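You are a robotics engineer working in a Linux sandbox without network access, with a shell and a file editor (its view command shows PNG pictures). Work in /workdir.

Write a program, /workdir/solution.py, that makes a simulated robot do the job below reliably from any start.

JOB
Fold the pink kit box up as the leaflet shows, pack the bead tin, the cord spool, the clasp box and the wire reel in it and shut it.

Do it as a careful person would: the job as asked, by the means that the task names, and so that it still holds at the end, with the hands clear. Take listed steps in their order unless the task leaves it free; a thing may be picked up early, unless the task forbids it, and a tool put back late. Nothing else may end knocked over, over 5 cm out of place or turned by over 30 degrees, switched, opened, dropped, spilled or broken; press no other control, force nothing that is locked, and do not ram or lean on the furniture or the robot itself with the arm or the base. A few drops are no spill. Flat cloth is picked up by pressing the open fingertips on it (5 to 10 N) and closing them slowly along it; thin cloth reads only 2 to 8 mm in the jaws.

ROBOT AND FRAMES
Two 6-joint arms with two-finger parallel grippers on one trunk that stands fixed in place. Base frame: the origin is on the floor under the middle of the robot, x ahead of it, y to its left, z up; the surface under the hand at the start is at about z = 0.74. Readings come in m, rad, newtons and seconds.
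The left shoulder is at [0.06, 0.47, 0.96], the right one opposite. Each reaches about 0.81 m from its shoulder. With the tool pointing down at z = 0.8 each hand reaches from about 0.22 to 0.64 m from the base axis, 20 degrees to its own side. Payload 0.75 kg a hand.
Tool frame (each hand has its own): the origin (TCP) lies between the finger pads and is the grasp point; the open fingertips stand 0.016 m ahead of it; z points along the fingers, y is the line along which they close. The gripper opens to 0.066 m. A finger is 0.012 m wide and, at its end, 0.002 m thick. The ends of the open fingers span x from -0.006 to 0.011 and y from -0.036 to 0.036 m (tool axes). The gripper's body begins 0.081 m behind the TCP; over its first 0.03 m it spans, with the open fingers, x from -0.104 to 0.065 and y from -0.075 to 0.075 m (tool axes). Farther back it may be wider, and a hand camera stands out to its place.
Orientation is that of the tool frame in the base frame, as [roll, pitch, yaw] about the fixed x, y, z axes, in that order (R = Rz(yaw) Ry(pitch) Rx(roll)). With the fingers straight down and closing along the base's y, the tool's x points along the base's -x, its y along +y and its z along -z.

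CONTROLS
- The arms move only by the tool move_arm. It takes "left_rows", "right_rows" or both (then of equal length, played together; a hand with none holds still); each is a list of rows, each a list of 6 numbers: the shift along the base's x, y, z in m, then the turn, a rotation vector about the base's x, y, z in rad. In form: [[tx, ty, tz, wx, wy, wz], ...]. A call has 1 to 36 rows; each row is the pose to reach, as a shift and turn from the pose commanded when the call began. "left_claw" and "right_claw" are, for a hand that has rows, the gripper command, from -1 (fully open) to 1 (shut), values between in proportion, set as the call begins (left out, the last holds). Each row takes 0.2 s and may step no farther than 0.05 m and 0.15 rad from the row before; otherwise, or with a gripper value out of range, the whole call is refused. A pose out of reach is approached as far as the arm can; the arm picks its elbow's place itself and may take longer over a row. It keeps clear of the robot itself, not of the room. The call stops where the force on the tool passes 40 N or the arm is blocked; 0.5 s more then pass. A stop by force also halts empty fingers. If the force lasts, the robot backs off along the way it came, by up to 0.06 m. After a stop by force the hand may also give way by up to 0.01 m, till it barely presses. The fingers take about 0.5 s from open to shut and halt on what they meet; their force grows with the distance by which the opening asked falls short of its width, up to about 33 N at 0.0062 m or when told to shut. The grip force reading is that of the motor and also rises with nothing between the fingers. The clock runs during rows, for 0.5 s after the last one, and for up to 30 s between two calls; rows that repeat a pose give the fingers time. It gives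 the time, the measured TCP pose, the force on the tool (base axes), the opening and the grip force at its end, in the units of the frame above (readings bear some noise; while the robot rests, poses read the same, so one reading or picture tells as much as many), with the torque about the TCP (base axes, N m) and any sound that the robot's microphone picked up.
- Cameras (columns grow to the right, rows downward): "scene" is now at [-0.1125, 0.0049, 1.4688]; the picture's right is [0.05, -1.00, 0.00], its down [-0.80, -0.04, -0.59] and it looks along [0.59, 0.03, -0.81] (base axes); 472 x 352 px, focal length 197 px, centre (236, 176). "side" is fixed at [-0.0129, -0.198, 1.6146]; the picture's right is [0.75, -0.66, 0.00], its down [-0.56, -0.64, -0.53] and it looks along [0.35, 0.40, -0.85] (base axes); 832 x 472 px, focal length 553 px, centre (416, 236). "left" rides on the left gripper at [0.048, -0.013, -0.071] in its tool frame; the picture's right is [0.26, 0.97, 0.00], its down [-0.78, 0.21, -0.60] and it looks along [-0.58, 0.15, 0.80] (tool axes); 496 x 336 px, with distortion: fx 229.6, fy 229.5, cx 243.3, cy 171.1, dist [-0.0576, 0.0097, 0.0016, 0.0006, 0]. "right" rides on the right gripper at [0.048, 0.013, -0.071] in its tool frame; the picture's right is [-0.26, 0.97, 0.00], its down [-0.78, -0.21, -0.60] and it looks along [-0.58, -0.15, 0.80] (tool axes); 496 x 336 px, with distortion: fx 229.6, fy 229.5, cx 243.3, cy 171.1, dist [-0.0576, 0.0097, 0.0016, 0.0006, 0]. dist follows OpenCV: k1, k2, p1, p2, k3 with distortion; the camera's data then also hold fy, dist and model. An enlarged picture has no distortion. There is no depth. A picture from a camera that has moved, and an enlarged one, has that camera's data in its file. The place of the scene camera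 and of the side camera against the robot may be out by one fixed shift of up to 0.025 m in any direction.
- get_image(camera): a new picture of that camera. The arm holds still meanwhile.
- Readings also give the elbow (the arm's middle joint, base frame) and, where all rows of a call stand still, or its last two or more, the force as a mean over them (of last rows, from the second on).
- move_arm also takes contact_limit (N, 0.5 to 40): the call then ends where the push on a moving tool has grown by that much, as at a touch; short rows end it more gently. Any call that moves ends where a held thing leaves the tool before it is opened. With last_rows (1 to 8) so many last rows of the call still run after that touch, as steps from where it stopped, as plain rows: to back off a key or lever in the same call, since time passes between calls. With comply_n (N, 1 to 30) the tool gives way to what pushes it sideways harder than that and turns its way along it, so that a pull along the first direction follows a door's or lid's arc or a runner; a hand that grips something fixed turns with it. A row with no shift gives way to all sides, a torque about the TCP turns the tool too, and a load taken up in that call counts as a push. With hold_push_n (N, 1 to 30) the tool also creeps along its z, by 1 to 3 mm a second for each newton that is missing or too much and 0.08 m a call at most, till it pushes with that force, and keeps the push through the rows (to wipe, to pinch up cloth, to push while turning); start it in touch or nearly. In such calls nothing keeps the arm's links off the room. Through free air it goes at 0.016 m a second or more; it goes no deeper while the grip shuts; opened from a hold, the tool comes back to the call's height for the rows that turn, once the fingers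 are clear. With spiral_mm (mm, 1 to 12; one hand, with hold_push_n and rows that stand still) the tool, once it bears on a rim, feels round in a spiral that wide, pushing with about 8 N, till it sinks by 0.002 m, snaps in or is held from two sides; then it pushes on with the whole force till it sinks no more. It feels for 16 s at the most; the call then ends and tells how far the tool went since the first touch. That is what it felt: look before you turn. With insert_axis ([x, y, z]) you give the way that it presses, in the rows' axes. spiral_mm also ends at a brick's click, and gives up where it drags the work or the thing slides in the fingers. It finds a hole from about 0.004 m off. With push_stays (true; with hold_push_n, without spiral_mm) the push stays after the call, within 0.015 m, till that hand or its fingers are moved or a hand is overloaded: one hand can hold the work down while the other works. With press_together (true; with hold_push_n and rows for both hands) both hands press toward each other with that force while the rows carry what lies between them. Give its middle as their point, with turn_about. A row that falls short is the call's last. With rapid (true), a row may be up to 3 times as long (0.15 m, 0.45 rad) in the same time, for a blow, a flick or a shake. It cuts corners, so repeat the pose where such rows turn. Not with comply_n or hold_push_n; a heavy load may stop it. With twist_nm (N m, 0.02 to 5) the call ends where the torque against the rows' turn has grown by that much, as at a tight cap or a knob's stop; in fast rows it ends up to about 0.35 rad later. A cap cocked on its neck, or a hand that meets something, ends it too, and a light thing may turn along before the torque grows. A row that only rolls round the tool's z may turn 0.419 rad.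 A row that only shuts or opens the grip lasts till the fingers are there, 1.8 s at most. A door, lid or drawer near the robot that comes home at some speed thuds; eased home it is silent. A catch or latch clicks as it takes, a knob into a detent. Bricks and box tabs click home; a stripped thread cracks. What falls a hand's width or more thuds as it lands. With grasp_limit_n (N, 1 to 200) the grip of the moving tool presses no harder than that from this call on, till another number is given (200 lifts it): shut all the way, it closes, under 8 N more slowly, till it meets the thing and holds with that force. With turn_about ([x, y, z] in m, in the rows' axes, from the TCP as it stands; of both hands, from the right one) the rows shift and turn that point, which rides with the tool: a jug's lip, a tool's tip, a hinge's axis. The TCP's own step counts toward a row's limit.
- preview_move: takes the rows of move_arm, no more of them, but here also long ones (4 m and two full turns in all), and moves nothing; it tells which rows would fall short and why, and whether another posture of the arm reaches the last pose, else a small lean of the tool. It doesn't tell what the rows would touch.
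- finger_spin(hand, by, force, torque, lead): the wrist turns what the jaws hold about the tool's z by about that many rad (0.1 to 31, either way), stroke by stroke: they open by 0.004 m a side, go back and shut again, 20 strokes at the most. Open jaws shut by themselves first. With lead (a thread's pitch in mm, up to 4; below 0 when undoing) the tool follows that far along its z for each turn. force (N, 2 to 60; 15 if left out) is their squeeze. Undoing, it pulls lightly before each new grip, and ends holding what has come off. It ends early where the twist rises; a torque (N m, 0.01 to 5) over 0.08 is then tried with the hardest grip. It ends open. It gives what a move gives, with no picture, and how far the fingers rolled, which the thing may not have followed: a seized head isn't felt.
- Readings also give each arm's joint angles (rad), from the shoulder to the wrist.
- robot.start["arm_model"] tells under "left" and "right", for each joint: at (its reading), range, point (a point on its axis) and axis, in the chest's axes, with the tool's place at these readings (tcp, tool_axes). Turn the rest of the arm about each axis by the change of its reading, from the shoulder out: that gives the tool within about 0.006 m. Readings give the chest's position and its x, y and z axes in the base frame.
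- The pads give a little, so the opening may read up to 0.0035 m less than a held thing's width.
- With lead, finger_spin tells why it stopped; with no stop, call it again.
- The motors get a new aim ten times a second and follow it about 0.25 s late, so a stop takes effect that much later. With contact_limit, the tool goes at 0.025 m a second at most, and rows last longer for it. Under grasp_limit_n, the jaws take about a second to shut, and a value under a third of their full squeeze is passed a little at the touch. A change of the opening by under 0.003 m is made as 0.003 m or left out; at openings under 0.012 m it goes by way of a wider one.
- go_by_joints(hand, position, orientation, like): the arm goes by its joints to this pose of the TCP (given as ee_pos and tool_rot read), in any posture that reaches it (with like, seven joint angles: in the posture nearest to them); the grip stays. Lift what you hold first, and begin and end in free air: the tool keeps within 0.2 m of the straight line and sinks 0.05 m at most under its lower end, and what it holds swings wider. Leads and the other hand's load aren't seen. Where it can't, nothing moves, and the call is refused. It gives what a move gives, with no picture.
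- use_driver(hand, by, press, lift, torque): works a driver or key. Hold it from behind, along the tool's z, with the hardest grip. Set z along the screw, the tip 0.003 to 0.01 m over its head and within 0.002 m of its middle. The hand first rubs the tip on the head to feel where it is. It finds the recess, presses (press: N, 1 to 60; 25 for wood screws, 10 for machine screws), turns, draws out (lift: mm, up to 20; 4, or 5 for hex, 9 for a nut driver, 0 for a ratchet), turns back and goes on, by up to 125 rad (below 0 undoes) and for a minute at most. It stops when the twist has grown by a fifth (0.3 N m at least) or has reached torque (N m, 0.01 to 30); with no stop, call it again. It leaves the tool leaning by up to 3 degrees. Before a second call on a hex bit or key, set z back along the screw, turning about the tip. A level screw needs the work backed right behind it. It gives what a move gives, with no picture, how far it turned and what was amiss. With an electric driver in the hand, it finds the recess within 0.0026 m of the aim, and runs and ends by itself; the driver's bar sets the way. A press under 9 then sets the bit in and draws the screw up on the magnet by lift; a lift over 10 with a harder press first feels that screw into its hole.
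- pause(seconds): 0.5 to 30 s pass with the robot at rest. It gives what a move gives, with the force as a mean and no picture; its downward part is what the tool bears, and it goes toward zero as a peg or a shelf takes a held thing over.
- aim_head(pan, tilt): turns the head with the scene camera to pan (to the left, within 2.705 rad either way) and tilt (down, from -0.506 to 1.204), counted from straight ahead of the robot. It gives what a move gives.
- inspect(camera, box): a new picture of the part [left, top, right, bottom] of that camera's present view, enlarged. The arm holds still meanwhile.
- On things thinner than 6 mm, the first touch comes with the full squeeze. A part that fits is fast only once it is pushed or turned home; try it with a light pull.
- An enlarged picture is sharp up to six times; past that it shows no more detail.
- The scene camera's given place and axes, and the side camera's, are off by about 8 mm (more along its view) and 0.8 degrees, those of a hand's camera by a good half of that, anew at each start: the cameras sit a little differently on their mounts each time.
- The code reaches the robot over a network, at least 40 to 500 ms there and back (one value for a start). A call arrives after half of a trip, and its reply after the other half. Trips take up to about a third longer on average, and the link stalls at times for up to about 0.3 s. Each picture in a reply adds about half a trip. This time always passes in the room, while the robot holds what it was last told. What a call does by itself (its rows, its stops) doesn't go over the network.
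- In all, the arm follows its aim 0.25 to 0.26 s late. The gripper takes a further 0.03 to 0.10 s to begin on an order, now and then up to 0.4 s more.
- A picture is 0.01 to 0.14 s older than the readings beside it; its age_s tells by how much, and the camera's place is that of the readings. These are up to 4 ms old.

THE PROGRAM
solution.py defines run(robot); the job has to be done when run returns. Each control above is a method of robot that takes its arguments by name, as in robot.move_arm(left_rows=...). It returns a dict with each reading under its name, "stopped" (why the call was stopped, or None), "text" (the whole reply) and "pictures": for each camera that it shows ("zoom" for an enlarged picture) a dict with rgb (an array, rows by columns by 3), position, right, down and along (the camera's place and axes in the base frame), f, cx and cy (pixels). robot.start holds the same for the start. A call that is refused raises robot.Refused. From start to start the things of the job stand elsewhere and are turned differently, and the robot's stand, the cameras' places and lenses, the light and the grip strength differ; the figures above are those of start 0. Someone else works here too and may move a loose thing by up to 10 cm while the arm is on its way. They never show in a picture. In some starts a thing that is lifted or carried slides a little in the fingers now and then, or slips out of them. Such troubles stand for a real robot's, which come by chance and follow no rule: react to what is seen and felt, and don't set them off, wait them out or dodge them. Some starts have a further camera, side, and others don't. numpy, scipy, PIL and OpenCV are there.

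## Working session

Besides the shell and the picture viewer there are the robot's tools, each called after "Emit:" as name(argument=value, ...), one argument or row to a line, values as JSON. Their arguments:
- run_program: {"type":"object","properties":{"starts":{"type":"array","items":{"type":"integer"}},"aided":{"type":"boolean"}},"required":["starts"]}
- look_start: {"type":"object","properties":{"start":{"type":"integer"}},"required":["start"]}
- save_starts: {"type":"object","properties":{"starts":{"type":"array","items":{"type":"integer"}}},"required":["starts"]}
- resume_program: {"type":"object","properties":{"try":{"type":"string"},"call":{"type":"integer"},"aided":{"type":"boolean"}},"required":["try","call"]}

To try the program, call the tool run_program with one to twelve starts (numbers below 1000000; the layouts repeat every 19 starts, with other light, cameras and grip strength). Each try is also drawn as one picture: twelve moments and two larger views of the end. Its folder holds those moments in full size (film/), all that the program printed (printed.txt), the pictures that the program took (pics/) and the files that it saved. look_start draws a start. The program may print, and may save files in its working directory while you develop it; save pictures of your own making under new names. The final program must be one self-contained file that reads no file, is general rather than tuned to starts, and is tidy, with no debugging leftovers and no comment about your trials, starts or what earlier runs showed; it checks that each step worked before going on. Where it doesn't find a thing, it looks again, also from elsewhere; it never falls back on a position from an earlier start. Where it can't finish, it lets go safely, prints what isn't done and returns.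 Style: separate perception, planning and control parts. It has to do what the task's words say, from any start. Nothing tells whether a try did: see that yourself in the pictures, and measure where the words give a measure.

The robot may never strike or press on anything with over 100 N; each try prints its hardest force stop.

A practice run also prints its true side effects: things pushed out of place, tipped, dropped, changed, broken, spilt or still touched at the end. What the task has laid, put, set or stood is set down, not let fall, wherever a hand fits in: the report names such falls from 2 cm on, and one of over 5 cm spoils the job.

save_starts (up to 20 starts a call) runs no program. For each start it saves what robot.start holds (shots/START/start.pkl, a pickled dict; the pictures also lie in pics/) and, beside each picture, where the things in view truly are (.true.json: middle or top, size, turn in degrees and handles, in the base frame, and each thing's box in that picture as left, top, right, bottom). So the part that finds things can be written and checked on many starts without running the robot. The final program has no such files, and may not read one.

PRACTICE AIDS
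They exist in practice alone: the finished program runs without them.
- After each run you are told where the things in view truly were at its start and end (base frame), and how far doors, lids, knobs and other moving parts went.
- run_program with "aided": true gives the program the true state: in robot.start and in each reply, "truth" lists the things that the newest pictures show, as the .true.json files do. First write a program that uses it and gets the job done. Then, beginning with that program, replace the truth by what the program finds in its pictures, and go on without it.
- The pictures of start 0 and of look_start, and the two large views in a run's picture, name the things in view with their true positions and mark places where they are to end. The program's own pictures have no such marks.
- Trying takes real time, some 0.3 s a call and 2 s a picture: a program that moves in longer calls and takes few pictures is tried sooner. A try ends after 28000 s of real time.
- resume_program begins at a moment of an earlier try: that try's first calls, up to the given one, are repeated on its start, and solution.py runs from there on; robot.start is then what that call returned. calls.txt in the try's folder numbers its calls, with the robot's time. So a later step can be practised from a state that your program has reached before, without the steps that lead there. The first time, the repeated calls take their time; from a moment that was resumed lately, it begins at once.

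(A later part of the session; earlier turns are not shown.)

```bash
        """The box as it would lie at a place that is given from the robot, with its yaw in degrees."""
        return Box(*self.spot(x, y), yaw * DEG, self.box.angles)

    def expect(self, angles):
        """Takes angles in degrees as the guess for the next look."""
        self.box = self.box.folded({name: angle * DEG for name, angle in angles.items()})

    def angle(self, *creases):
        """The sum of some creases' angles, in degrees."""
        return sum(self.box.angles[name] for name in creases) / DEG

    def blank_rim(self, box):
        flat = np.pad(OUTLINE, ((0, 0), (0, 1)))
        views = [self.body.look(box.on("floor", flat[half])) for half in (flat[:, 0] < 0.13, flat[:, 0] > 0.1)]
        return [np.vstack(rays) for rays in zip(*map(card_rim, views))]

    def see_blank(self):
        rough = find_blank(self.body.look())
        box = rough and place_blank(self.blank_rim(rough), self.body.scene, rough)
        require(box, "the flat box was not found")
        self.box = box

    def see_box(self, *creases):
        """Finds the box anew, and the angles of some creases, looking farther afield if need be."""
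        box = self.box
        for margin in (0.03, 0.15, 0.03, 0.03):
            guess = box
            box, agreement = fit_box(self.body.look(np.vstack(box_solids(guess)), margin), guess, creases)
            if margin < 0.1 and agreement > 0.55 and box.distance(guess) < 0.025:
                self.box = box
                return
        raise Failed("the box was not found as it should be")

    def check_box(self):
        """Makes sure that the box still lies where the hands are about to meet it."""
        before = self.box
        self.see_box()
        require(self.box.distance(before) < 0.008, "the box has moved")

    def see_ears(self, side):
        ears = [f"{side} {end} ear" for end in ("front", "back")]
        view = self.body.look([self.box.at(x, 70 * SIDES[side], 45) for x in (-100, 100)])
        self.box = self.box.folded({ear: ear_angle(view, self.box, ear) for ear in ears})

    def see_board(self):
        for guess in [self.board] * bool(self.board) + [None]:
            guess = guess or find_board(self.body.look(), self.box)
            board, agreement = fit_board(self.body.look(board_solid(guess), 0.04), guess, self.box)
            if agreement > 0.6 and np.linalg.norm(board.xy - guess.xy) < 0.035:
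                self.board = board
                return
        raise Failed("the goods board was not found")

    def search(self):
        """Points with pictures round them: the board and the box, the table near them, then by the hand's camera."""
        likely = [self.board.xy, self.box.origin[:2]]
        for centre in likely + [self.spot(x, y) for y in (-0.3, -0.1, -0.5, 0.1) for x in (0.3, 0.47)]:
            yield centre, self.body.look([np.append(centre, BOARD_TOP)], 0.125)
        for centre in likely:
            way = reaching(self.body.arms["right"].model, np.append(centre - [0.04, 0], TABLE + 0.14))
            if way:
                self.body.hover("right", way, OPEN)
                view = self.body.look_down("right")
                self.body.park("right", at=AWAY)
                yield centre, view

    def see_goods(self):
        self.goods = {}
        for centre, view in self.search():
            for name in GOODS:
                good = name not in self.goods and find_good(view, name, centre, 0.14, BOARD_TOP)
                if good:
                    self.goods[name] = settled(view, good, self.board, self.box)
            if len(self.goods) == len(GOODS):
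                return
        raise Failed("not found: the " + ", the ".join(name for name in GOODS if name not in self.goods))

    def see_good_below(self, name):
        view, before = self.body.look_down("right"), self.goods[name]
        good = find_good(view, name, before.xy, 0.06, before.foot)
        require(good and np.linalg.norm(good.xy - before.xy) < 0.012, f"the {name} has moved")
        self.goods[name] = good


''')
open('src/70_job.py','w').write('''# ======================================================================== the job: making room

# Places as the robot has them: of the goods board while it is out of the way, and of the box, with its yaw in degrees.
BOARD_ASIDE = (0.40, -0.39)
TRAY_PLACE, FLAP_PLACE = (0.38, 0.0, 0), (0.315, 0.0, -8)
WING_PLACES = {"right": (0.315, 0.0, 0), "left": (0.325, -0.09, 15)}
PACKING_PLACE, SHUTTING_PLACE = (0.35, -0.03, 0), (0.34, 0.03, 90)


def get_bearings(bench):
    """Finds the flat box and, by its known shape, the true pose of the scene camera; then what else is there."""
    body = bench.body
    for side in SIDES:
        body.unwind(side)
    for pan, tilt in ((0.0, 0.95), (0.15, 1.05), (-0.15, 0.85)):
        body.aim_head(pan, tilt)
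        box = find_blank(body.scene)
        sighting = box and sight_blank(bench.blank_rim(box), body.scene.axes, body.scene.position, box)
        if sighting and sighting.good:
            break
    else:
        raise Failed("the flat box was not found")
    body.scene.axes, body.scene.position = box.axes @ sighting.axes, box.origin + box.axes @ sighting.position
    bench.box, bench.board = box, None
    bench.see_board()
    bench.others = other_things(body.scene, box, bench.board)


def calibrate(bench, side, count):
    """Measures an arm's errors with its own camera over the flat box."""
    body, model = bench.body, bench.body.arms[side].model
    box, shots = bench.box, []
    for way in survey_poses(model, box, bench.others, count, bench.random):
        body.go(side, way, way, gap=OPEN)
        view = body.survey(side)
        shots.append(Shot(view, card_rim(view), box))
    body.park(side, at=AWAY)
    bench.see_blank()
    require(box.distance(bench.box) < 2 * MM, "the box has moved")
    bench.shots[side] += shots
    require(shots and calibrate_arm(model, body.mount(side), bench.shots[side]) >= count - 1,
            "too few pictures agree")


def slide_board(bench, goal, tolerance):
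    """Pushes the goods board by its edge with the right hand's open fingers, just clear of the table."""
    body, arm = bench.body, bench.body.arms["right"]
    for _ in range(6):
        bench.see_board()
        board = bench.board
        if (np.abs(goal - board.xy) < tolerance).all():
            return
        start, end = board_push(arm.model, board, goal)
        body.hover("right", start, OPEN)
        bench.see_board()
        require(np.linalg.norm(bench.board.xy - board.xy) < 0.008, "the goods board has moved")
        bench.board_home = bench.board_home or board
        body.press({"right": start}, 5)
        lift = (np.clip(arm.pose.tip[2] - TABLE, -3 * MM, 3 * MM) + 5 * MM) * EZ
        body.go("right", arm.pose, shifted(start, lift + 0.004 * EZ), shifted(start, lift), step=0.004)
        body.go("right", shifted(end, lift), shifted(end, lift + 0.008 * unit(start.tip - end.tip)), step=0.009)
        body.park("right", at=AWAY)
        bench.board = board._replace(xy=board.xy + (end.tip - start.tip)[:2])
    raise Failed("the goods board did not slide")


def push_board_aside(bench):
    slide_board(bench, bench.spot(*BOARD_ASIDE), (0.05, 0.025))


def drag_blank(bench, goal):
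    """Slides the flat box under both hands, or under the nearer one where the other does not reach."""
    body, box = bench.body, bench.box
    starts, ends = ({side: reaching(body.arms[side].model, place.at(30, 110 * sign, 3), least=10)
                     for side, sign in SIDES.items()} for place in (box, goal))
    if not all(starts.values()) or bench.angle("left side", "right side") > 10:
        side = "left" if box.y > goal.y else "right"
        starts, ends = ({side: reaching(body.arms[side].model, place.at(0, 0, 3))} for place in (box, goal))
        require(starts[side], "the box is out of reach")
    for side, way in starts.items():
        body.hover(side, way, SHUT)
    bench.check_box()
    bench.box = goal
    body.drag(starts, ends, 11)


def centre_tray(bench, tolerance=0.025):
    """Brings the open box to where both hands reach all of its tray."""
    for _ in range(6):
        goal = bench.box_at(*TRAY_PLACE)
        if bench.box.distance(goal) < tolerance:
            return
        standing = [side for side in SIDES if bench.angle(side + " side") > 60]
        if standing:
            side = max(standing, key=lambda side: SIDES[side] * (bench.box.y - goal.y))
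            set_down(bench.body, side, lift_by_side(bench, side, -42, 12 * MM))
        else:
            drag_blank(bench, goal)
        bench.body.park(at=AWAY)
        bench.see_box()
    raise Failed("the box did not slide")


def centre_blank(bench):
    bench.see_blank()
    centre_tray(bench, 0.02)
    bench.see_blank()


''')
open('src/75_fold.py','w').write('''# ======================================================================== the job: folding
# Folded card springs back to a little over half of its angle, so most creases are pushed far past square.

BLADE_GAP, BLADE_TILT = 56 * MM, 50
BLADE_SPINS = {"left": 0, "right": 180}
KEPT = 0.58
TRAY = {"front wall": 89.5, "wall top": 80, "inner wall": 99, "left side": 89, "right side": 89,
        "left front ear": 90, "right front ear": 90}


def lift_by_ear(bench, side):
    """Pinches a front ear of the flat box by its edges and raises it; gives the pose in which to let go."""
    body = bench.body
    way = Way(bench.box.at(-127.5, 109.7 * SIDES[side], 0), lean(bench.box))
    body.hover(side, way, 42 * MM)
    bench.check_box()
    aim = body.line_up(side, shifted(way, 0.006 * EZ))
    body.go(side, shifted(aim, -0.007 * EZ), step=0.002)
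    require(28 * MM < body.grip(side, SHUT, 10) < 39 * MM, "the ear was missed")
    body.go(side, shifted(way, 0.034 * EZ), step=0.005)
    return shifted(way, 0.010 * EZ)


def lift_by_side(bench, side, x, rise):
    """Takes a standing side wall by its faces and raises the box's front; gives the pose in which to let go."""
    body, box, sign = bench.body, bench.box, SIDES[side]

    def grip(box):
        return Way(box.on(side + " side", MM * np.array([x, 110 * sign, 0])),
                   lean(box, 90 - bench.angle(side + " side"), -90 * sign))

    def lifted(box, share):
        rolled = swung(grip(box), box.at(x, 86.5 * sign, 0), -sign * 3 * DEG * box.axes[:, 0])
        return swung(rolled, box.at(290, 0, 0), share * rise / ((290 - x) * MM) * box.axes[:, 1])
    above = shifted(grip(box), -0.035 * grip(box).rotation[:, 2])
    body.hover(side, above, 24 * MM)
    bench.check_box()
    body.go(side, above, grip(box), step=0.012)
    require(body.grip(side, SHUT, 20) > MM, "the side wall was missed")
    bench.box = bench.box_at(*TRAY_PLACE)
    body.go(side, lifted(box, 0.2), lifted(bench.box, 1), step=0.005)
    return lifted(bench.box, 0.25)


def take_box(bench, side, way):
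    """Grips the tray's double front wall."""
    bench.body.hover(side, way, 24 * MM)
    bench.check_box()
    bench.body.go(side, way, step=0.012)
    require(5 * MM < bench.body.grip(side, SHUT, 25) < 14 * MM, "the front wall was missed")


def lift_by_front(bench, side, place):
    """Brings the tray to a place and raises the lid off the table; gives the pose in which to let go."""
    grip = 10 * SIDES[side], 90 * SIDES[side]
    take_box(bench, side, front_grip(bench.box, *grip))
    box = bench.box = bench.box_at(*place)
    way = front_grip(box, *grip)
    raised = swung(shifted(way, 0.010 * EZ), box.at(-73, 0, 10), -4 * DEG * box.axes[:, 1])
    bench.body.go(side, shifted(bench.body.arms[side].target, 0.006 * EZ), raised, step=0.008)
    return swung(way, box.at(-73, 0, 0), -2 * DEG * box.axes[:, 1])


def set_down(body, side, release):
    body.go(side, release, step=0.006)
    body.grip(side, max(body.arms[side].gap + 7 * MM, 20 * MM))
    body.go(side, shifted(release, -0.04 * release.rotation[:, 2]), step=0.012)


def hold_down(bench, side, x, y, hand, gap=SHUT, force=20):
    """Leans on a spot of the box, with the hand's lean as lean takes it."""
    bench.body.hover(side, Way(bench.box.at(x, y, 3), lean(bench.box, *hand)), gap)
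    before = bench.box
    bench.see_box()
    require(np.linalg.norm(bench.box.at(x, y, 0) - before.at(x, y, 0)) < 0.02, "the box has moved")
    bench.body.press({side: Way(bench.box.at(x, y, 3), lean(bench.box, *hand))}, force)


def get_under(bench, side, panel, keys, lift, hold):
    """Slides a fingertip under a panel; the other hand raises the box for that if need be, and then holds it down.

    Gives the stroke, and the angle on it at which the fingertip is.
    """
    body, helper = bench.body, OTHER[side]
    start = max(0, bench.box.angles[panel] - 25 * DEG)
    release = None if start else lift()
    stroke = Stroke(bench.box, panel, keys, BLADE_GAP)
    under = shifted(stroke.way(start), 5 * MM * EZ)
    before = shifted(under, 0.03 * SIDES[side] * bench.box.axes[:, 1])
    body.hover(side, before, BLADE_GAP)
    body.go(side, shifted(before, 0.012 * EZ))
    require(start or body.arms[helper].gap > MM, "the box slipped")
    body.go(side, before, under, step=0.006)
    if release:
        set_down(body, helper, release)
        bench.expect({panel: 7 * MM / stroke.radius / DEG})
    hold_down(bench, helper, *hold)
    bench.see_box(panel)
    stroke = Stroke(bench.box, panel, keys, BLADE_GAP)
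    require(np.linalg.norm((stroke.way(start).tip - under.tip)[:2]) < 0.02, "the box has moved")
    return stroke, start + 6 * MM / stroke.radius


def crease(bench, side, stroke, start, angle, most):
    """Pushes a panel round to an angle with up to most newtons, lets the crease set and backs off."""
    body, arm = bench.body, bench.body.arms[side]
    end, push = stroke.angle_for(angle), stroke.spring * angle
    bench.expect({stroke.name: KEPT * angle / DEG})
    body.follow({side: stroke.arc(start, end, push)})
    for _ in range(7):
        lack = angle - stroke.pushed(arm.pose)
        if lack < 2 * DEG or push >= most:
            break
        q, aim = arm.drive(stroke.way(end, 1))
        give = stroke.way(end, 1).force @ arm.model.tip_jacobian(q) @ aim
        push = min(push + min(lack * stroke.radius / give, 6), most)
        body.follow({side: [stroke.way(end, push)]})
    body.wait(5)
    body.follow({side: [arm.target._replace(force=arm.target.force * share) for share in (0.6, 0.3)]
                 + stroke.arc(end, stroke.angle_for(0.45 * angle) - 5 * DEG)})


def raise_wall(bench, wall, keys, lift, hold, angle):
    """Folds the front or back wall up by the panel beyond it, which stays in line with it."""
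    body = bench.body
    stroke, start = get_under(bench, "right", wall, keys, lift, hold)
    bench.expect({wall: angle / 2 / DEG})
    body.follow({"right": stroke.arc(start, angle, 2)})
    body.wait(4)
    body.follow({"right": stroke.arc(angle, 42 * DEG)})
    body.go("right", shifted(body.arms["right"].target, -0.07 * bench.box.axes[:, 1]), PARK["right"])
    body.unpress("left")
    body.park("left")


def stands(bench, panel, least):
    bench.see_box(panel)
    return bench.angle(panel) > least


def fold_side(bench, side):
    body, helper, sign = bench.body, OTHER[side], SIDES[side]
    centre_tray(bench)
    if bench.angle(helper + " side") < 30:
        lift = partial(lift_by_ear, bench, helper)
    else:
        lift = partial(lift_by_side, bench, helper, -52, 44 * MM)
    keys = [(angle, -5, y * sign, BLADE_TILT, -90 * sign, BLADE_SPINS[side]) for angle, y in ((55, 120), (70, 125.5))]
    crease(bench, side, *get_under(bench, side, side + " side", keys, lift, (0, -5 * sign, (30, 90 * sign))),
           147 * DEG, 26)
    bench.expect({f"{side} {end} ear": -14 for end in ("front", "back")})
    body.go(side, body.raised(side, 0.09))
    body.unpress(helper)
    body.park()


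def open_ears(bench, side):
    """Looks at a standing side's ears; gives those that are not folded in."""
    bench.see_box(side + " side")
    bench.see_ears(side)
    return [ear for ear in (side + " back ear", side + " front ear") if bench.angle(ear) < 65]


def fold_ears(bench, side):
    body, helper, sign = bench.body, OTHER[side], SIDES[side]
    centre_tray(bench)
    ears = open_ears(bench, side)
    hold_down(bench, helper, 0, -22 * sign, (30, 90 * sign))
    for ear in ears:
        bench.see_box(side + " side")
        yielding = bench.box.folded({side + " side": bench.box.angles[side + " side"] - 11 * DEG})
        keys = [(0, 111, 20, -125)] if "back" in ear else [(10, -111, 14, -70), (75, -111, 23, -25)]
        stroke = Stroke(yielding, ear, [(angle, x, 110 * sign, tilt, toward * sign) for angle, x, tilt, toward in keys])
        start = stroke.angle_for(yielding.angles[ear]) - 3 * DEG
        body.hover(side, stroke.way(start), SHUT)
        body.go(side, stroke.way(start), step=0.012)
        crease(bench, side, stroke, start, 138 * DEG, 6)
        body.go(side, body.raised(side))
    body.unpress(helper)
    body.park()


def raise_front(bench):
    centre_tray(bench)
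    keys = [(angle, -156, -66, BLADE_TILT, toward, toward + 90) for angle, toward in ((0, 115), (23, 92))]
    raise_wall(bench, "front wall", keys, partial(lift_by_side, bench, "left", -42, 28 * MM),
               (14, 18, (30, -130), SHUT, 24), 88 * DEG)


def roll_front(bench):
    """Rolls the inner wall over the ears, pinches it to the front wall and rocks it till its tabs click."""
    body, arm = bench.body, bench.body.arms["right"]
    require(bench.angle("wall top") < 30, "the rolled front wall has sprung back")
    centre_tray(bench, 0.04)
    hold_down(bench, "left", 14, 12, (30, -130), SHUT, 24)
    bench.see_box("front wall")
    box, start, gap = bench.box, bench.angle("front wall"), 43 * MM
    before = shifted(roll_way(box, start, 0, SHUT), -0.008 * box.axes[:, 0])
    body.hover("right", before, SHUT, 0.115)
    body.go("right", before, step=0.012)
    body.follow({"right": [roll_way(box, wall, 0, SHUT) for wall in np.linspace(start, 78, 8)]})
    body.go("right", roll_way(box, 78, 0, gap), step=0.008, gap=gap)
    bench.expect(TRAY)
    body.follow({"right": [roll_way(box, min(angle, 91), max(angle - 91, 0), gap) for angle in range(81, 212, 5)]})
    for roll, gap in ((140, 33 * MM), (160, 23 * MM)):
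        body.go("right", roll_way(box, 91, roll, gap), step=0.004, gap=gap)
    body.go("right", Way(box.at(-63, -30, 14), arm.target.rotation), step=0.003)
    body.heard = ""
    body.grip("right", SHUT)
    for most in (9, 9, 12, 12, 15):
        body.go("right", *(Way(box.at(-67.5, -30, 15), lean(box, most * share / 3, 0, 270))
                           for share in (1, 2, 3, 3, 2, 1, 0, -1.3, 0)))
        if body.heard.count("click") >= 2:
            break
    body.grip("right", 24 * MM)
    body.park("right")
    body.unpress("left")
    body.park("left")


def fold_on_lid(bench, side, panel, keys, angle, spot, place):
    body, helper, sign = bench.body, OTHER[side], SIDES[side]
    toward = 90 * sign - 2 * place[2] * (panel == "lid flap")
    crease(bench, side, *get_under(bench, side, panel, keys, partial(lift_by_front, bench, helper, place),
                                   (*spot, (30, toward, toward + 180), 50 * MM)), angle, 20)
    body.go(side, shifted(body.arms[side].target, 0.035 * sign * bench.box.axes[:, 1]), step=0.012)
    body.go(side, body.raised(side, 0.09))
    body.unpress(helper)
    body.park()


def fold_flap(bench):
    """The flap is left well short of square, so that its spring holds the shut lid."""
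    keys = [(angle, 280, -54, BLADE_TILT, toward, toward + 90) for angle, toward in ((10, 84), (45, 94))]
    fold_on_lid(bench, "right", "lid flap", keys, 103 * DEG, (168, 0), FLAP_PLACE)


def fold_wing(bench, side):
    sign = SIDES[side]
    keys = [(angle, 197, y * sign, BLADE_TILT, -90 * sign, BLADE_SPINS[side]) for angle, y in ((55, 108), (70, 113.5))]
    fold_on_lid(bench, side, side + " lid wing", keys, 150 * DEG, (178, -12 * sign), WING_PLACES[side])


def raise_back(bench):
    """Turns the lid up like a page, so that the back wall folds up with it."""
    keys = [(angle, 160, -69, BLADE_TILT, 90, spin) for angle, spin in ((10, 180), (85, 265))]
    raise_wall(bench, "back wall", keys, partial(lift_by_front, bench, "left", PACKING_PLACE),
               (-8, 5, (20, -90, 90), 50 * MM), 90 * DEG)


''')
sub('src/10_geometry.py','from contextlib import suppress\n','from contextlib import suppress\nfrom functools import partial\n')
open('src/80_pack.py','w').write('''# ======================================================================== the job: packing

CARRY_HEIGHT = 0.062


def pick(bench, name):
    """Takes a good with the right hand, after a last look from above it; gives its width in the jaws."""
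    body, arm = bench.body, bench.body.arms["right"]
    way, width = plan_grasp(arm.model, name, bench.goods, bench.board, bench.box)
    body.hover("right", way, OPEN, CARRY_HEIGHT)
    before = bench.goods[name]
    bench.see_good_below(name)
    way = shifted(way, np.append(bench.goods[name].xy - before.xy, 0))
    body.go("right", shifted(way, 0.024 * EZ), step=0.012, gap=width + GRASP_ROOM)
    body.go("right", shifted(way, (way.tip - arm.pose.tip) * [1, 1, 0]), step=0.005)
    require(-5 * MM < body.grip("right", SHUT, 16) - width < 3 * MM, f"the {name} was missed")
    return width


def put(bench, name, width, slot):
    """Carries the held good over the wall and sets it down in a slot."""
    body, arm = bench.body, bench.body.arms["right"]
    lifted = body.raised("right", CARRY_HEIGHT)
    body.go("right", lifted, step=0.012, carrying=True)
    for _ in range(3):
        way = Way(bench.box.at(*slot, 5), lean(bench.box))
        body.go("right", way._replace(tip=np.append(way.tip[:2], lifted.tip[2])), step=0.025, carrying=True)
        require(arm.gap > width - 7 * MM, f"the {name} slipped")
        bench.see_box()
        if np.linalg.norm(bench.box.at(*slot, 5) - way.tip) < 2 * MM:
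            break
    way = shifted(way, (way.tip - arm.pose.tip) * [1, 1, 0])
    body.go("right", shifted(way, 0.012 * EZ), step=0.01, carrying=True)
    body.go("right", way, step=0.003)
    body.grip("right", width + 9 * MM)
    body.go("right", body.raised("right"), step=0.012)


def unpacked(bench):
    """Looks for the goods; gives those that do not stand in a slot of the box, the nearest to one first."""
    bench.body.park("right", at=AWAY)
    bench.see_box()
    bench.see_goods()
    nearest = {name: row.min() for name, row in slot_distances(bench.box, bench.goods).items()}
    return sorted((name for name in GOODS if nearest[name] > 0.012), key=nearest.get)


def pack(bench):
    bench.see_board()
    for _ in range(2 * len(GOODS)):
        names = unpacked(bench)
        if not names:
            return
        distances = slot_distances(bench.box, bench.goods)
        room = np.min([row for other, row in distances.items() if other != names[0]], axis=0)
        put(bench, names[0], pick(bench, names[0]), SLOTS[np.minimum(room, 0.048).argmax()])
    raise Failed("the goods do not stay in their places")


''')
f='src/85_shut.py'
cut(f,'def turn_box','def tuck_flap','''def turn_box(bench):
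    """Slides the box round by its front wall until that faces the right hand, which keeps hold."""
    body, arm, start, end = bench.body, bench.body.arms["right"], bench.box, bench.box_at(*SHUTTING_PLACE)
    take_box(bench, "right", front_grip(start, 0, 90, 32))
    places = np.linspace([start.x, start.y, start.yaw], [end.x, end.y, end.yaw], 18)
    for leg in np.split(places, 3):
        bench.box = Box(*leg[3], start.angles)
        body.follow({"right": [shifted(front_grip(Box(*place), 0, 90, 32), 2 * MM * EZ) for place in leg]})
        require(arm.gap > 5 * MM, "the box slipped")
    hold = arm.gripped_at = front_grip(end, 0, 90, 32)
    body.go("right", hold, hold._replace(force=-6 * EZ))
    bench.box = end
    bench.see_box("back wall", "lid flap")
    require(abs(bench.box.local(arm.pose.tip)[0] - end.local(hold.tip)[0]) < 5, "the box slipped")


def swing_lid(bench):
    """The left hand brings the lid over until its wings are in, while the right one keeps the box from sliding."""
    body, box = bench.body, bench.box
    bent, start = bench.angle("lid"), bench.angle("back wall", "lid") - 2

    def swing(totals, push):
        return [swing_way(box, min(total - bent, 90), max(bent, total - 90), push * (total >= 90)) for total in totals]
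    scoop = swing(np.linspace(start, max(start, 110), 22), 3)
    beyond = shifted(scoop[0], 0.04 * box.axes[:, 0])
    body.hover("left", beyond, OPEN, 0.19)
    body.go("left", beyond, scoop[0], step=0.015)
    bench.expect({"back wall": KEPT * 90, "lid": KEPT * 60})
    body.follow({"left": scoop})
    body.go("right", front_grip(box, 0, 90, 32))
    body.go("right", fence_way(box, 0), gap=FENCE_GAP, grasp_limit_n=200)
    body.follow({"right": [fence_way(box, tilt) for tilt in range(6, 61, 6)]})
    body.follow({"left": swing(range(112, 149, 4), 3.5)})
    body.go("right", fence_way(box, 60, -115, 38), step=0.008)
    body.follow({"left": swing(range(150, 159, 2), 4)})
    bench.expect({"back wall": 90, "lid": 67})
    bench.see_box("lid", "lid flap")
    require(bench.angle("lid") > 58, "the lid is stuck")


''')
sub(f,'bench.arms["left"], bench.arms["right"]','bench.body.arms["left"], bench.body.arms["right"]')
sub(f,'box.angles["lid"] / DEG, box.angles["lid flap"] / DEG','bench.angle("lid"), bench.angle("lid flap")')
sub(f,'bench.raised("left", 0.09)','body.raised("left", 0.09)')
sub(f,'    bench.note("nudged", 0)\n','')
sub(f,'''    bench.note("tucked", push * DEG)
    if right.pose.tip[2] - right.target.tip[2] > 0.011:
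        raise Failed("the flap did not go in")
''','''    require(right.pose.tip[2] - right.target.tip[2] < 0.011, "the flap did not go in")
''')
cut(f,'    bench.park("left")',None,'''    body.park("left")
    bench.expect({"back wall": 87, "lid": 80, "lid flap": 90})
    bench.see_box("lid")


def press_lid(bench):
    """One finger presses the lid down until the other rests on the front wall."""
    body = bench.body
    if body.arms["right"].target.tip[2] > TABLE + 0.1:
        body.hover("right", lid_press_way(bench.box), FENCE_GAP, 0.1)
        bench.check_box()
    body.go("right", shifted(lid_press_way(bench.box), 0.01 * EZ), step=0.004)
    body.press({"right": lid_press_way(bench.box)}, 12)
    body.wait(6)
    body.unpress("right")
    body.park("right", at=AWAY)
    bench.expect({"lid": 93})


def shut_lid(bench):
    if bench.angle("back wall", "lid") < 165:
        require(bench.angle("back wall", "lid") < 118, "the lid is stuck")
        turn_box(bench)
        swing_lid(bench)
        tuck_flap(bench)
    press_lid(bench)


def is_shut(bench):
    bench.see_box("back wall", "lid", "lid flap")
    return bench.angle("back wall") > 80 and bench.angle("back wall", "lid") > 176


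def return_board(bench):
    """Pushes the shut box to the left, off the place where the goods board lay, and the board back there."""
    body = bench.body
    if not bench.board_home:
        return
    bench.see_box()
    box = bench.box
    shift = bench.board_home.xy[1] + 0.2 - box.y
    if shift > 0.01:
        touch = easier(body.arms["right"].model, Way(box.at(-78, 0, 22), lean(box, 30, 0)))
        before = shifted(touch, -0.012 * box.axes[:, 0])
        body.hover("right", before, OPEN)
        bench.check_box()
        bench.box = Box(box.x, box.y + shift, box.yaw, box.angles)
        body.go("right", before, shifted(touch, shift * EY), shifted(before, shift * EY), step=0.009)
        body.park("right", at=AWAY)
        bench.see_box()
        require(bench.box.y > box.y + shift - 0.015, "the box did not slide")
    slide_board(bench, bench.board_home.xy, 0.02)


''')
sub('src/50_plan.py','def slab_points','''def lid_press_way(box):
    return Way(box.at(-52, 0, 50), lean(box, 2, 180, 90))


def slab_points''')
open('src/90_run.py','w').write('''# ======================================================================== the job: its steps in order

# A step without a check of its own is done when its act comes to its end.
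Step = namedtuple("Step", "what act check tries", defaults=(None, 4))


def steps(bench):
    def folding(what, act, panel, least, *arguments):
        return Step(what, partial(act, bench, *arguments), partial(stands, bench, panel, least))

    def measuring(count):
        return [Step(f"measure the {side} arm", partial(calibrate, bench, side, count)) for side in SIDES]
    return [Step("find the box and the goods board", partial(get_bearings, bench)),
            *measuring(5),
            Step("push the goods board aside", partial(push_board_aside, bench)),
            Step("bring the flat box to the middle", partial(centre_blank, bench)),
            *measuring(8),
            *(folding(f"fold the {side} side up", fold_side, side + " side", 78, side) for side in ("right", "left")),
            *(Step(f"fold the {side} ears in", partial(fold_ears, bench, side),
                   lambda side=side: not open_ears(bench, side)) for side in SIDES),
            folding("fold the front wall up", raise_front, "front wall", 30),
            folding("roll the inner wall over and lock it", roll_front, "front wall", 80),
            folding("fold the lid's flap up", fold_flap, "lid flap", 22),
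            *(folding(f"fold the lid's {side} wing up", fold_wing, side + " lid wing", 82, side)
              for side in ("left", "right")),
            folding("fold the back wall up", raise_back, "back wall", 28),
            Step("pack the " + ", the ".join(GOODS), partial(pack, bench), tries=8),
            Step("shut the lid", partial(shut_lid, bench), partial(is_shut, bench)),
            Step("put the goods board back", partial(return_board, bench)),
            Step("leave the lid shut", lambda: is_shut(bench) or shut_lid(bench), partial(is_shut, bench), 2)]


def carry_out(body, step):
    """Tries a step until it has worked; after trouble the hands let go and get out of the camera's way."""
    def attempt(action):
        try:
            return True, action()
        except (Failed, body.robot.Refused) as trouble:
            print(f"Trouble trying to {step.what}: {trouble}")
            body.let_go()
            return False, None
    for _ in range(step.tries):
        ended, _ = attempt(step.act)
        if attempt(step.check)[1] if step.check else ended:
            return True
    return False


def run(robot):
    body = Body(robot)
    job = steps(Bench(body))
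    for number, step in enumerate(job):
        if not carry_out(body, step):
            print("Not done: " + "; ".join(left.what for left in job[number:]))
            return
    print("The box is folded, packed and shut.")
''')
E
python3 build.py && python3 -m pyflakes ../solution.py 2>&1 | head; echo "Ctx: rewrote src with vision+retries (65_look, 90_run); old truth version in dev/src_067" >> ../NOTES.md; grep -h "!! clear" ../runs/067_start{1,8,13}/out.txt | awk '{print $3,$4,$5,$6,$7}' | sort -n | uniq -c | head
```

```text
python3.13: No module named pyflakes
      1 0 right cube deck call
      1 3 right cube deck call
```

```bash
cd /workdir; ls dev dev/src; wc dev/src/*; cat dev/build.py; cat dev/src/0*; cat dev/src/10_geometry.py dev/src/20_arm.py dev/src/30_box.py
```

```text
dev:
006_start12.pkl
006_start4.pkl
build.py
cal1.py
data.py
devkit.py
e1.py
e2.py
e3.py
flat.py
geo.py
kin.py
lib0.py
m.png
mont.py
off.py
servo.py
servo2.py
servo3.py
show.sh
src
src_065
src_067
summ.py
t_box.py
t_ear.py
t_goods.py
v1.py
v2.py
x.py
x0.py
x0_old.py

dev/src:
10_geometry.py
20_arm.py
30_box.py
40_see.py
45_see_box.py
50_plan.py
60_control.py
65_look.py
70_job.py
75_fold.py
80_pack.py
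85_shut.py
90_run.py
   73   257  1851 dev/src/10_geometry.py
  101   758  5542 dev/src/20_arm.py
   93   653  4937 dev/src/30_box.py
  201  1238 10185 dev/src/40_see.py
  181  1172  8947 dev/src/45_see_box.py
  243  1703 12506 dev/src/50_plan.py
  259  1347 12666 dev/src/60_control.py
  102   546  4729 dev/src/65_look.py
  109   538  4717 dev/src/70_job.py
  250  1475 11526 dev/src/75_fold.py
   59   289  2594 dev/src/80_pack.py
  121   654  5871 dev/src/85_shut.py
   56   318  2811 dev/src/90_run.py
 1848 10948 88882 total
import sys,glob,base64,zlib
src=''.join(open(f).read() for f in sorted(glob.glob('/workdir/dev/src/*.py')))
if len(sys.argv)>1:
    src+='\n'+open('/workdir/dev/devkit.py').read()
    for a in sys.argv[1:]:
        if a.endswith('.pkl'): src+='\nSTATE=%r\n'%base64.b64encode(zlib.compress(open(a,'rb').read())).decode()
        else: src+='\n'+open(a).read()
open('/workdir/solution.py','w').write(src.rstrip()+'\n')
compile(src,'solution.py','exec')
"""Folds the pink kit box, packs the four goods in it and shuts it.

Parts: geometry, the arm's model, the box's model, perception, planning, control and the job.
Lengths are in metres and angles in radians unless a name or a comment says otherwise.
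"""
import itertools
import re
from collections import namedtuple
from contextlib import suppress
from functools import partial

import cv2
import numpy as np
from scipy.ndimage import map_coordinates
from scipy.optimize import least_squares
from scipy.spatial import cKDTree
from scipy.spatial.transform import Rotation

# ======================================================================== geometry

MM = 0.001
DEG = np.pi / 180
EX, EY, EZ = np.eye(3)
TABLE = 0.74
SIDES = {"left": 1, "right": -1}
OTHER = {"left": "right", "right": "left"}


class Failed(Exception):
    """A step did not work."""


def require(condition, trouble):
    if not condition:
        raise Failed(trouble)


def unit(v):
    v = np.asarray(v, float)
    return v / np.linalg.norm(v)


def turn(vector):
    """Rotation matrix of a rotation vector."""
    return cv2.Rodrigues(np.asarray(vector, float))[0]


def turn_vector(matrix):
    return Rotation.from_matrix(matrix).as_rotvec()


def wrap(angle):
    return (angle + np.pi) % (2 * np.pi) - np.pi


def tool_frame(z, x):
    """Tool axes with the fingers along z and the tool's x as near as may be to x."""
    z = unit(z)
    x = unit(np.asarray(x, float) - z * np.dot(x, z))
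    return np.column_stack([x, np.cross(z, x), z])


def within(corners, points):
    """Which points lie in a convex polygon, going by x and y."""
    edges = np.roll(corners, -1, 0) - corners
    off = points[:, None] - corners
    sides = edges[:, 0] * off[..., 1] - edges[:, 1] * off[..., 0]
    return (sides >= 0).all(1) | (sides <= 0).all(1)


DOWN = tool_frame(-EZ, -EX)


# ======================================================================== the arm's model

UPPER_ARM, UPPER_ARM_BEND, FOREARM, HAND = 0.30585, 0.196, 0.30, 0.1997
TIP = np.array([0.003, 0.0, 0.0165])
WRIST_TO_TOOL = np.array([[0, 0, 1.0], [0, 1, 0], [-1, 0, 0]])
STIFFNESS = np.array([80.0, 380.0, 380.0, 65.0, 120.0, 11.0])
SAG = np.array([0.0, 2.85, 2.65, 15.5, 10.0, 20.0]) * 1e-3
PLAY = np.array([5.7, 3.3, 8.2, 2.9, 1.7, 5.8]) * 1e-3
PLAY_PER_LOAD = np.array([0.0, 1.33, 0.0, 0.0, 0.0, 0.0]) * 1e-3
USUAL_JOINTS = np.array([0.0, 0.6, 1.3, 0.0, 1.0, 0.0])

# How far an arm may differ from its readings: the turn and shift of its base and of its camera,
# and for each joint an offset, a flex under load and an error of scale.
ERROR_SPREAD = np.concatenate([[0.005, 0.005, 0.015], [0.02, 0.02, 0.005], [0.012] * 3, [0.004] * 3,
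                               [0.02, 0.02, 0.02, 0.04, 0.04, 0.02],
                               [1e-4, 0.002, 0.004, 0.005, 0.005, 1e-4], [0.008] * 3 + [0.002] * 3])


class ArmModel:
    """Kinematics of one arm, as its readings have them and as the cameras show them to be."""

    def __init__(self, side, shoulder):
        self.side = side
        self.shoulder = np.asarray(shoulder, float)
        self.error = np.zeros(len(ERROR_SPREAD))

    def chain(self, q):
        """A point on each joint's axis, the axes, and the TCP's place and orientation."""
        waist = turn(EZ * q[0])
        lean = q[1] + UPPER_ARM_BEND
        elbow = self.shoulder + waist @ [UPPER_ARM * np.sin(lean), 0, UPPER_ARM * np.cos(lean)]
        forearm = waist @ turn(EY * (q[1] + q[2] - np.pi / 2)) @ turn(EX * q[3])
        wrist = elbow + FOREARM * forearm[:, 0]
        hand = forearm @ turn(EY * q[4]) @ turn(EX * q[5])
        points = np.array([self.shoulder, self.shoulder, elbow, wrist, wrist, wrist])
        axes = np.array([EZ, waist[:, 1], waist[:, 1], forearm[:, 0], forearm[:, 1], hand[:, 0]])
        return points, axes, wrist + HAND * hand[:, 0], hand @ WRIST_TO_TOOL

    def read_pose(self, q):
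        return self.chain(q)[2:]

    def read_joints(self, position, rotation):
        """Joint angles of a read TCP pose; beyond reach the arm comes out straight."""
        wrist = position - HAND * rotation[:, 2] - self.shoulder
        span = min(np.linalg.norm(wrist), UPPER_ARM + FOREARM - 1e-6)
        waist = np.arctan2(wrist[1], wrist[0])
        at_shoulder = np.arccos((UPPER_ARM ** 2 + span ** 2 - FOREARM ** 2) / (2 * UPPER_ARM * span))
        at_elbow = np.arccos((UPPER_ARM ** 2 + FOREARM ** 2 - span ** 2) / (2 * UPPER_ARM * FOREARM))
        shoulder = np.arctan2(np.hypot(*wrist[:2]), wrist[2]) - at_shoulder - UPPER_ARM_BEND
        elbow = np.pi - at_elbow + UPPER_ARM_BEND
        m = (turn(EZ * waist) @ turn(EY * (shoulder + elbow - np.pi / 2))).T @ rotation @ WRIST_TO_TOOL.T
        return np.array([waist, shoulder, elbow, np.arctan2(m[1, 0], -m[2, 0]),
                         np.arccos(np.clip(m[0, 0], -1, 1)), np.arctan2(m[0, 1], m[0, 2])])

    def load(self, q):
        """Torque of the arm's own weight about each joint."""
        points, axes, _, rotation = self.chain(q)
        shoulder, elbow, wrist = points[1:4]
        torque = np.zeros(6)
        for joints, mass, centre in ((2, 0.8, shoulder + 0.68 * (elbow - shoulder)),
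                                     (3, 0.74, elbow + 0.6 * (wrist - elbow)),
                                     (6, 0.75, wrist + rotation @ [-0.01, 0, 0.085])):
            lever = centre - points[:joints]
            torque[:joints] += 9.81 * mass * (lever[:, 0] * axes[:joints, 1] - lever[:, 1] * axes[:joints, 0])
        return torque

    def tip_jacobian(self, q):
        points, axes, position, rotation = self.chain(q)
        return np.cross(axes, position + rotation @ TIP - points).T

    def joint_error(self, q):
        usual = USUAL_JOINTS - [0.8 * SIDES[self.side], 0, 0, 0, 0, 0]
        return self.error[12:18] + self.error[18:24] * self.load(q) + self.error[24:30] * (q - usual)

    def tip_pose(self, q):
        """True place of the shut fingertips and true tool axes at the read joint angles."""
        position, rotation = self.read_pose(q + self.joint_error(q))
        base = turn(self.error[:3])
        return self.shoulder + self.error[3:6] + base @ (position + rotation @ TIP - self.shoulder), base @ rotation

    def solve(self, tip, rotation):
        """Read joint angles that truly bring the fingertips to this pose."""
        base = turn(self.error[:3])
        position = self.shoulder + base.T @ (tip - rotation @ TIP - self.shoulder - self.error[3:6])
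        true = self.read_joints(position, base.T @ rotation)
        return true - self.joint_error(true - self.joint_error(true))

    def camera_pose(self, q, mount):
        """True axes and place of the hand's camera; mount holds the given ones in the tool frame."""
        tip, rotation = self.tip_pose(q)
        return rotation @ mount[0] @ turn(self.error[6:9]), tip + rotation @ (mount[1] + self.error[9:12] - TIP)


def finger_points(gap, fingers):
    """Points on the fingers' edges, in tool axes from the shut tip; fingers holds their signs along y."""
    back, across, out = np.meshgrid(np.arange(0, 50.0), np.linspace(0, 1, 5), [0, 1], indexing="ij")
    x = (across - 1) * (5.5 + 0.364 * back) + across * (5.5 + 0.213 * back)
    y = gap / MM / 2 + np.where(out, 1.8 + 0.456 * back, 0.105 * back)
    return MM * np.vstack([np.column_stack([x.ravel(), sign * y.ravel(), -back.ravel()]) for sign in fingers])


# ======================================================================== the box's model
# The box's frame lies in the middle of its floor, half way up the card: x to the lid, y to the left.

CARD = 2.8 * MM
FLOOR = TABLE + CARD
BOARD_HALF, BOARD_TOP = 75 * MM, TABLE + 10 * MM
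GOODS = {"bead tin": (44, 44), "cord spool": (40, 40), "clasp box": (46, 34), "wire reel": (44, 44)}  # mm
GOODS_HEIGHT = 18 * MM
SLOTS = [(29, 33), (29, -33), (-24, 33), (-24, -33)]  # mm
Place = namedtuple("Place", "xy yaw foot", defaults=(TABLE,))
Panel = namedtuple("Panel", "parent pivot outward corners")


def both_halves(half):
    return half + [(x, -y) for x, y in reversed(half)]


def die_cut():
    """The panels of the blank, parents first, from their flat outlines in millimetres."""
    cut = {"floor": (None, (0, 0), (1, 0), both_halves([(-71.6, 86.5), (71.6, 86.5)])),
           "front wall": ("floor", (-71.6, 0), (-1, 0), both_halves([(-118.7, 88.2), (-71.6, 88.2)])),
           "wall top": ("front wall", (-118.7, 0), (-1, 0), both_halves([(-125.2, 84), (-118.7, 84.2)])),
           "inner wall": ("wall top", (-125.2, 0), (-1, 0), both_halves([(-172.2, 81.2), (-125.2, 84)])),
           "back wall": ("floor", (71.6, 0), (1, 0), both_halves([(71.6, 86.5), (118.4, 86.5)])),
           "lid": ("back wall", (118.4, 0), (1, 0), both_halves([(118.4, 82.8), (251.5, 82.8)])),
           "lid flap": ("lid", (251.5, 0), (1, 0), both_halves([(251.5, 77.8), (291.6, 65.4)]))}
    for side, s in SIDES.items():
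        for name, parent, pivot, outward, corners in (
                ("side", "floor", (0, 86.5), (0, 1), [(-69.4, 86.5), (-69.4, 133.6), (69.4, 133.6), (69.4, 86.5)]),
                ("front ear", side + " side", (-68.1, 111), (-1, 0),
                 [(-129.3, 90.1), (-129.3, 122.2), (-109.2, 132), (-68.1, 132), (-68.1, 90.1)]),
                ("back ear", side + " side", (68.1, 111), (1, 0),
                 [(68.1, 90), (68.1, 132), (104.2, 132), (123.4, 122), (123.4, 90)]),
                ("lid wing", "lid", (185, 82.2), (0, 1),
                 [(126.1, 82.2), (127.7, 90), (133, 98), (142, 106), (153, 113), (168.4, 121), (231.1, 121),
                  (246.3, 82.2)])):
            cut[f"{side} {name}"] = (parent, (pivot[0], s * pivot[1]), (outward[0], s * outward[1]),
                                     [(x, s * y) for x, y in corners][::s])
    return {name: Panel(parent, np.append(pivot, 0) * MM, np.append(outward, 0.0),
                        np.pad(np.array(corners, float), ((0, 0), (0, 1))) * MM)
            for name, (parent, pivot, outward, corners) in cut.items()}


PANELS = die_cut()
OUTLINE = MM * np.array(both_halves([
    (-172.2, 30.3), (-175.2, 32), (-175.2, 63.5), (-172.2, 65), (-172.2, 81.2), (-120.3, 84.2), (-120.3, 90.1),
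    (-129.3, 90.1), (-129.3, 122.2), (-109.2, 132), (-69.4, 132), (-69.4, 133.6), (69.4, 133.6), (69.4, 132),
    (104.2, 132), (123.4, 122), (123.4, 90), (120.1, 90), (120.1, 82.8), (126.1, 82.8), (127.7, 90), (133, 98),
    (142, 106), (153, 113), (168.4, 121), (231.1, 121), (246.1, 82.8), (253.1, 82.8), (253.1, 77.3),
    (291.6, 65.4)]))


class Box:
    """Where the box lies and how far each crease is folded."""

    def __init__(self, x, y, yaw, angles=None):
        self.x, self.y, self.yaw = x, y, yaw
        self.angles = {name: 0.0 for name in PANELS} | dict(angles or {})
        self.axes = turn(EZ * yaw)
        self.origin = np.array([x, y, TABLE + CARD / 2])
        self.placed = {"floor": (self.axes, self.origin)}

    def folded(self, angles):
        return Box(self.x, self.y, self.yaw, self.angles | angles)

    def placement(self, name):
        """Rotation and shift that carry a panel from its flat place to its place in the room."""
        if name not in self.placed:
            panel = PANELS[name]
            rotation, shift = self.placement(panel.parent)
            fold = turn(np.array([panel.outward[1], -panel.outward[0], 0]) * self.angles[name])
            self.placed[name] = rotation @ fold, shift + rotation @ (panel.pivot - fold @ panel.pivot)
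        return self.placed[name]

    def on(self, name, flat):
        """Place in the room of points of a panel, given in the flat blank's frame."""
        rotation, shift = self.placement(name)
        return np.asarray(flat) @ rotation.T + shift

    def at(self, x, y, height):
        """Place in the room of a point given in millimetres, its height counted from the table."""
        return self.origin + self.axes @ [x * MM, y * MM, height * MM - CARD / 2]

    def local(self, point):
        """The reverse of at."""
        return ((point - self.origin) @ self.axes + EZ * CARD / 2) / MM

    def distance(self, other):
        """How far the flat blank's corners lie at most from those of another."""
        flat = np.pad(OUTLINE, ((0, 0), (0, 1)))
        return np.linalg.norm(self.on("floor", flat) - other.on("floor", flat), axis=1).max()

cat: 'dev/src/0*': No such file or directory
```

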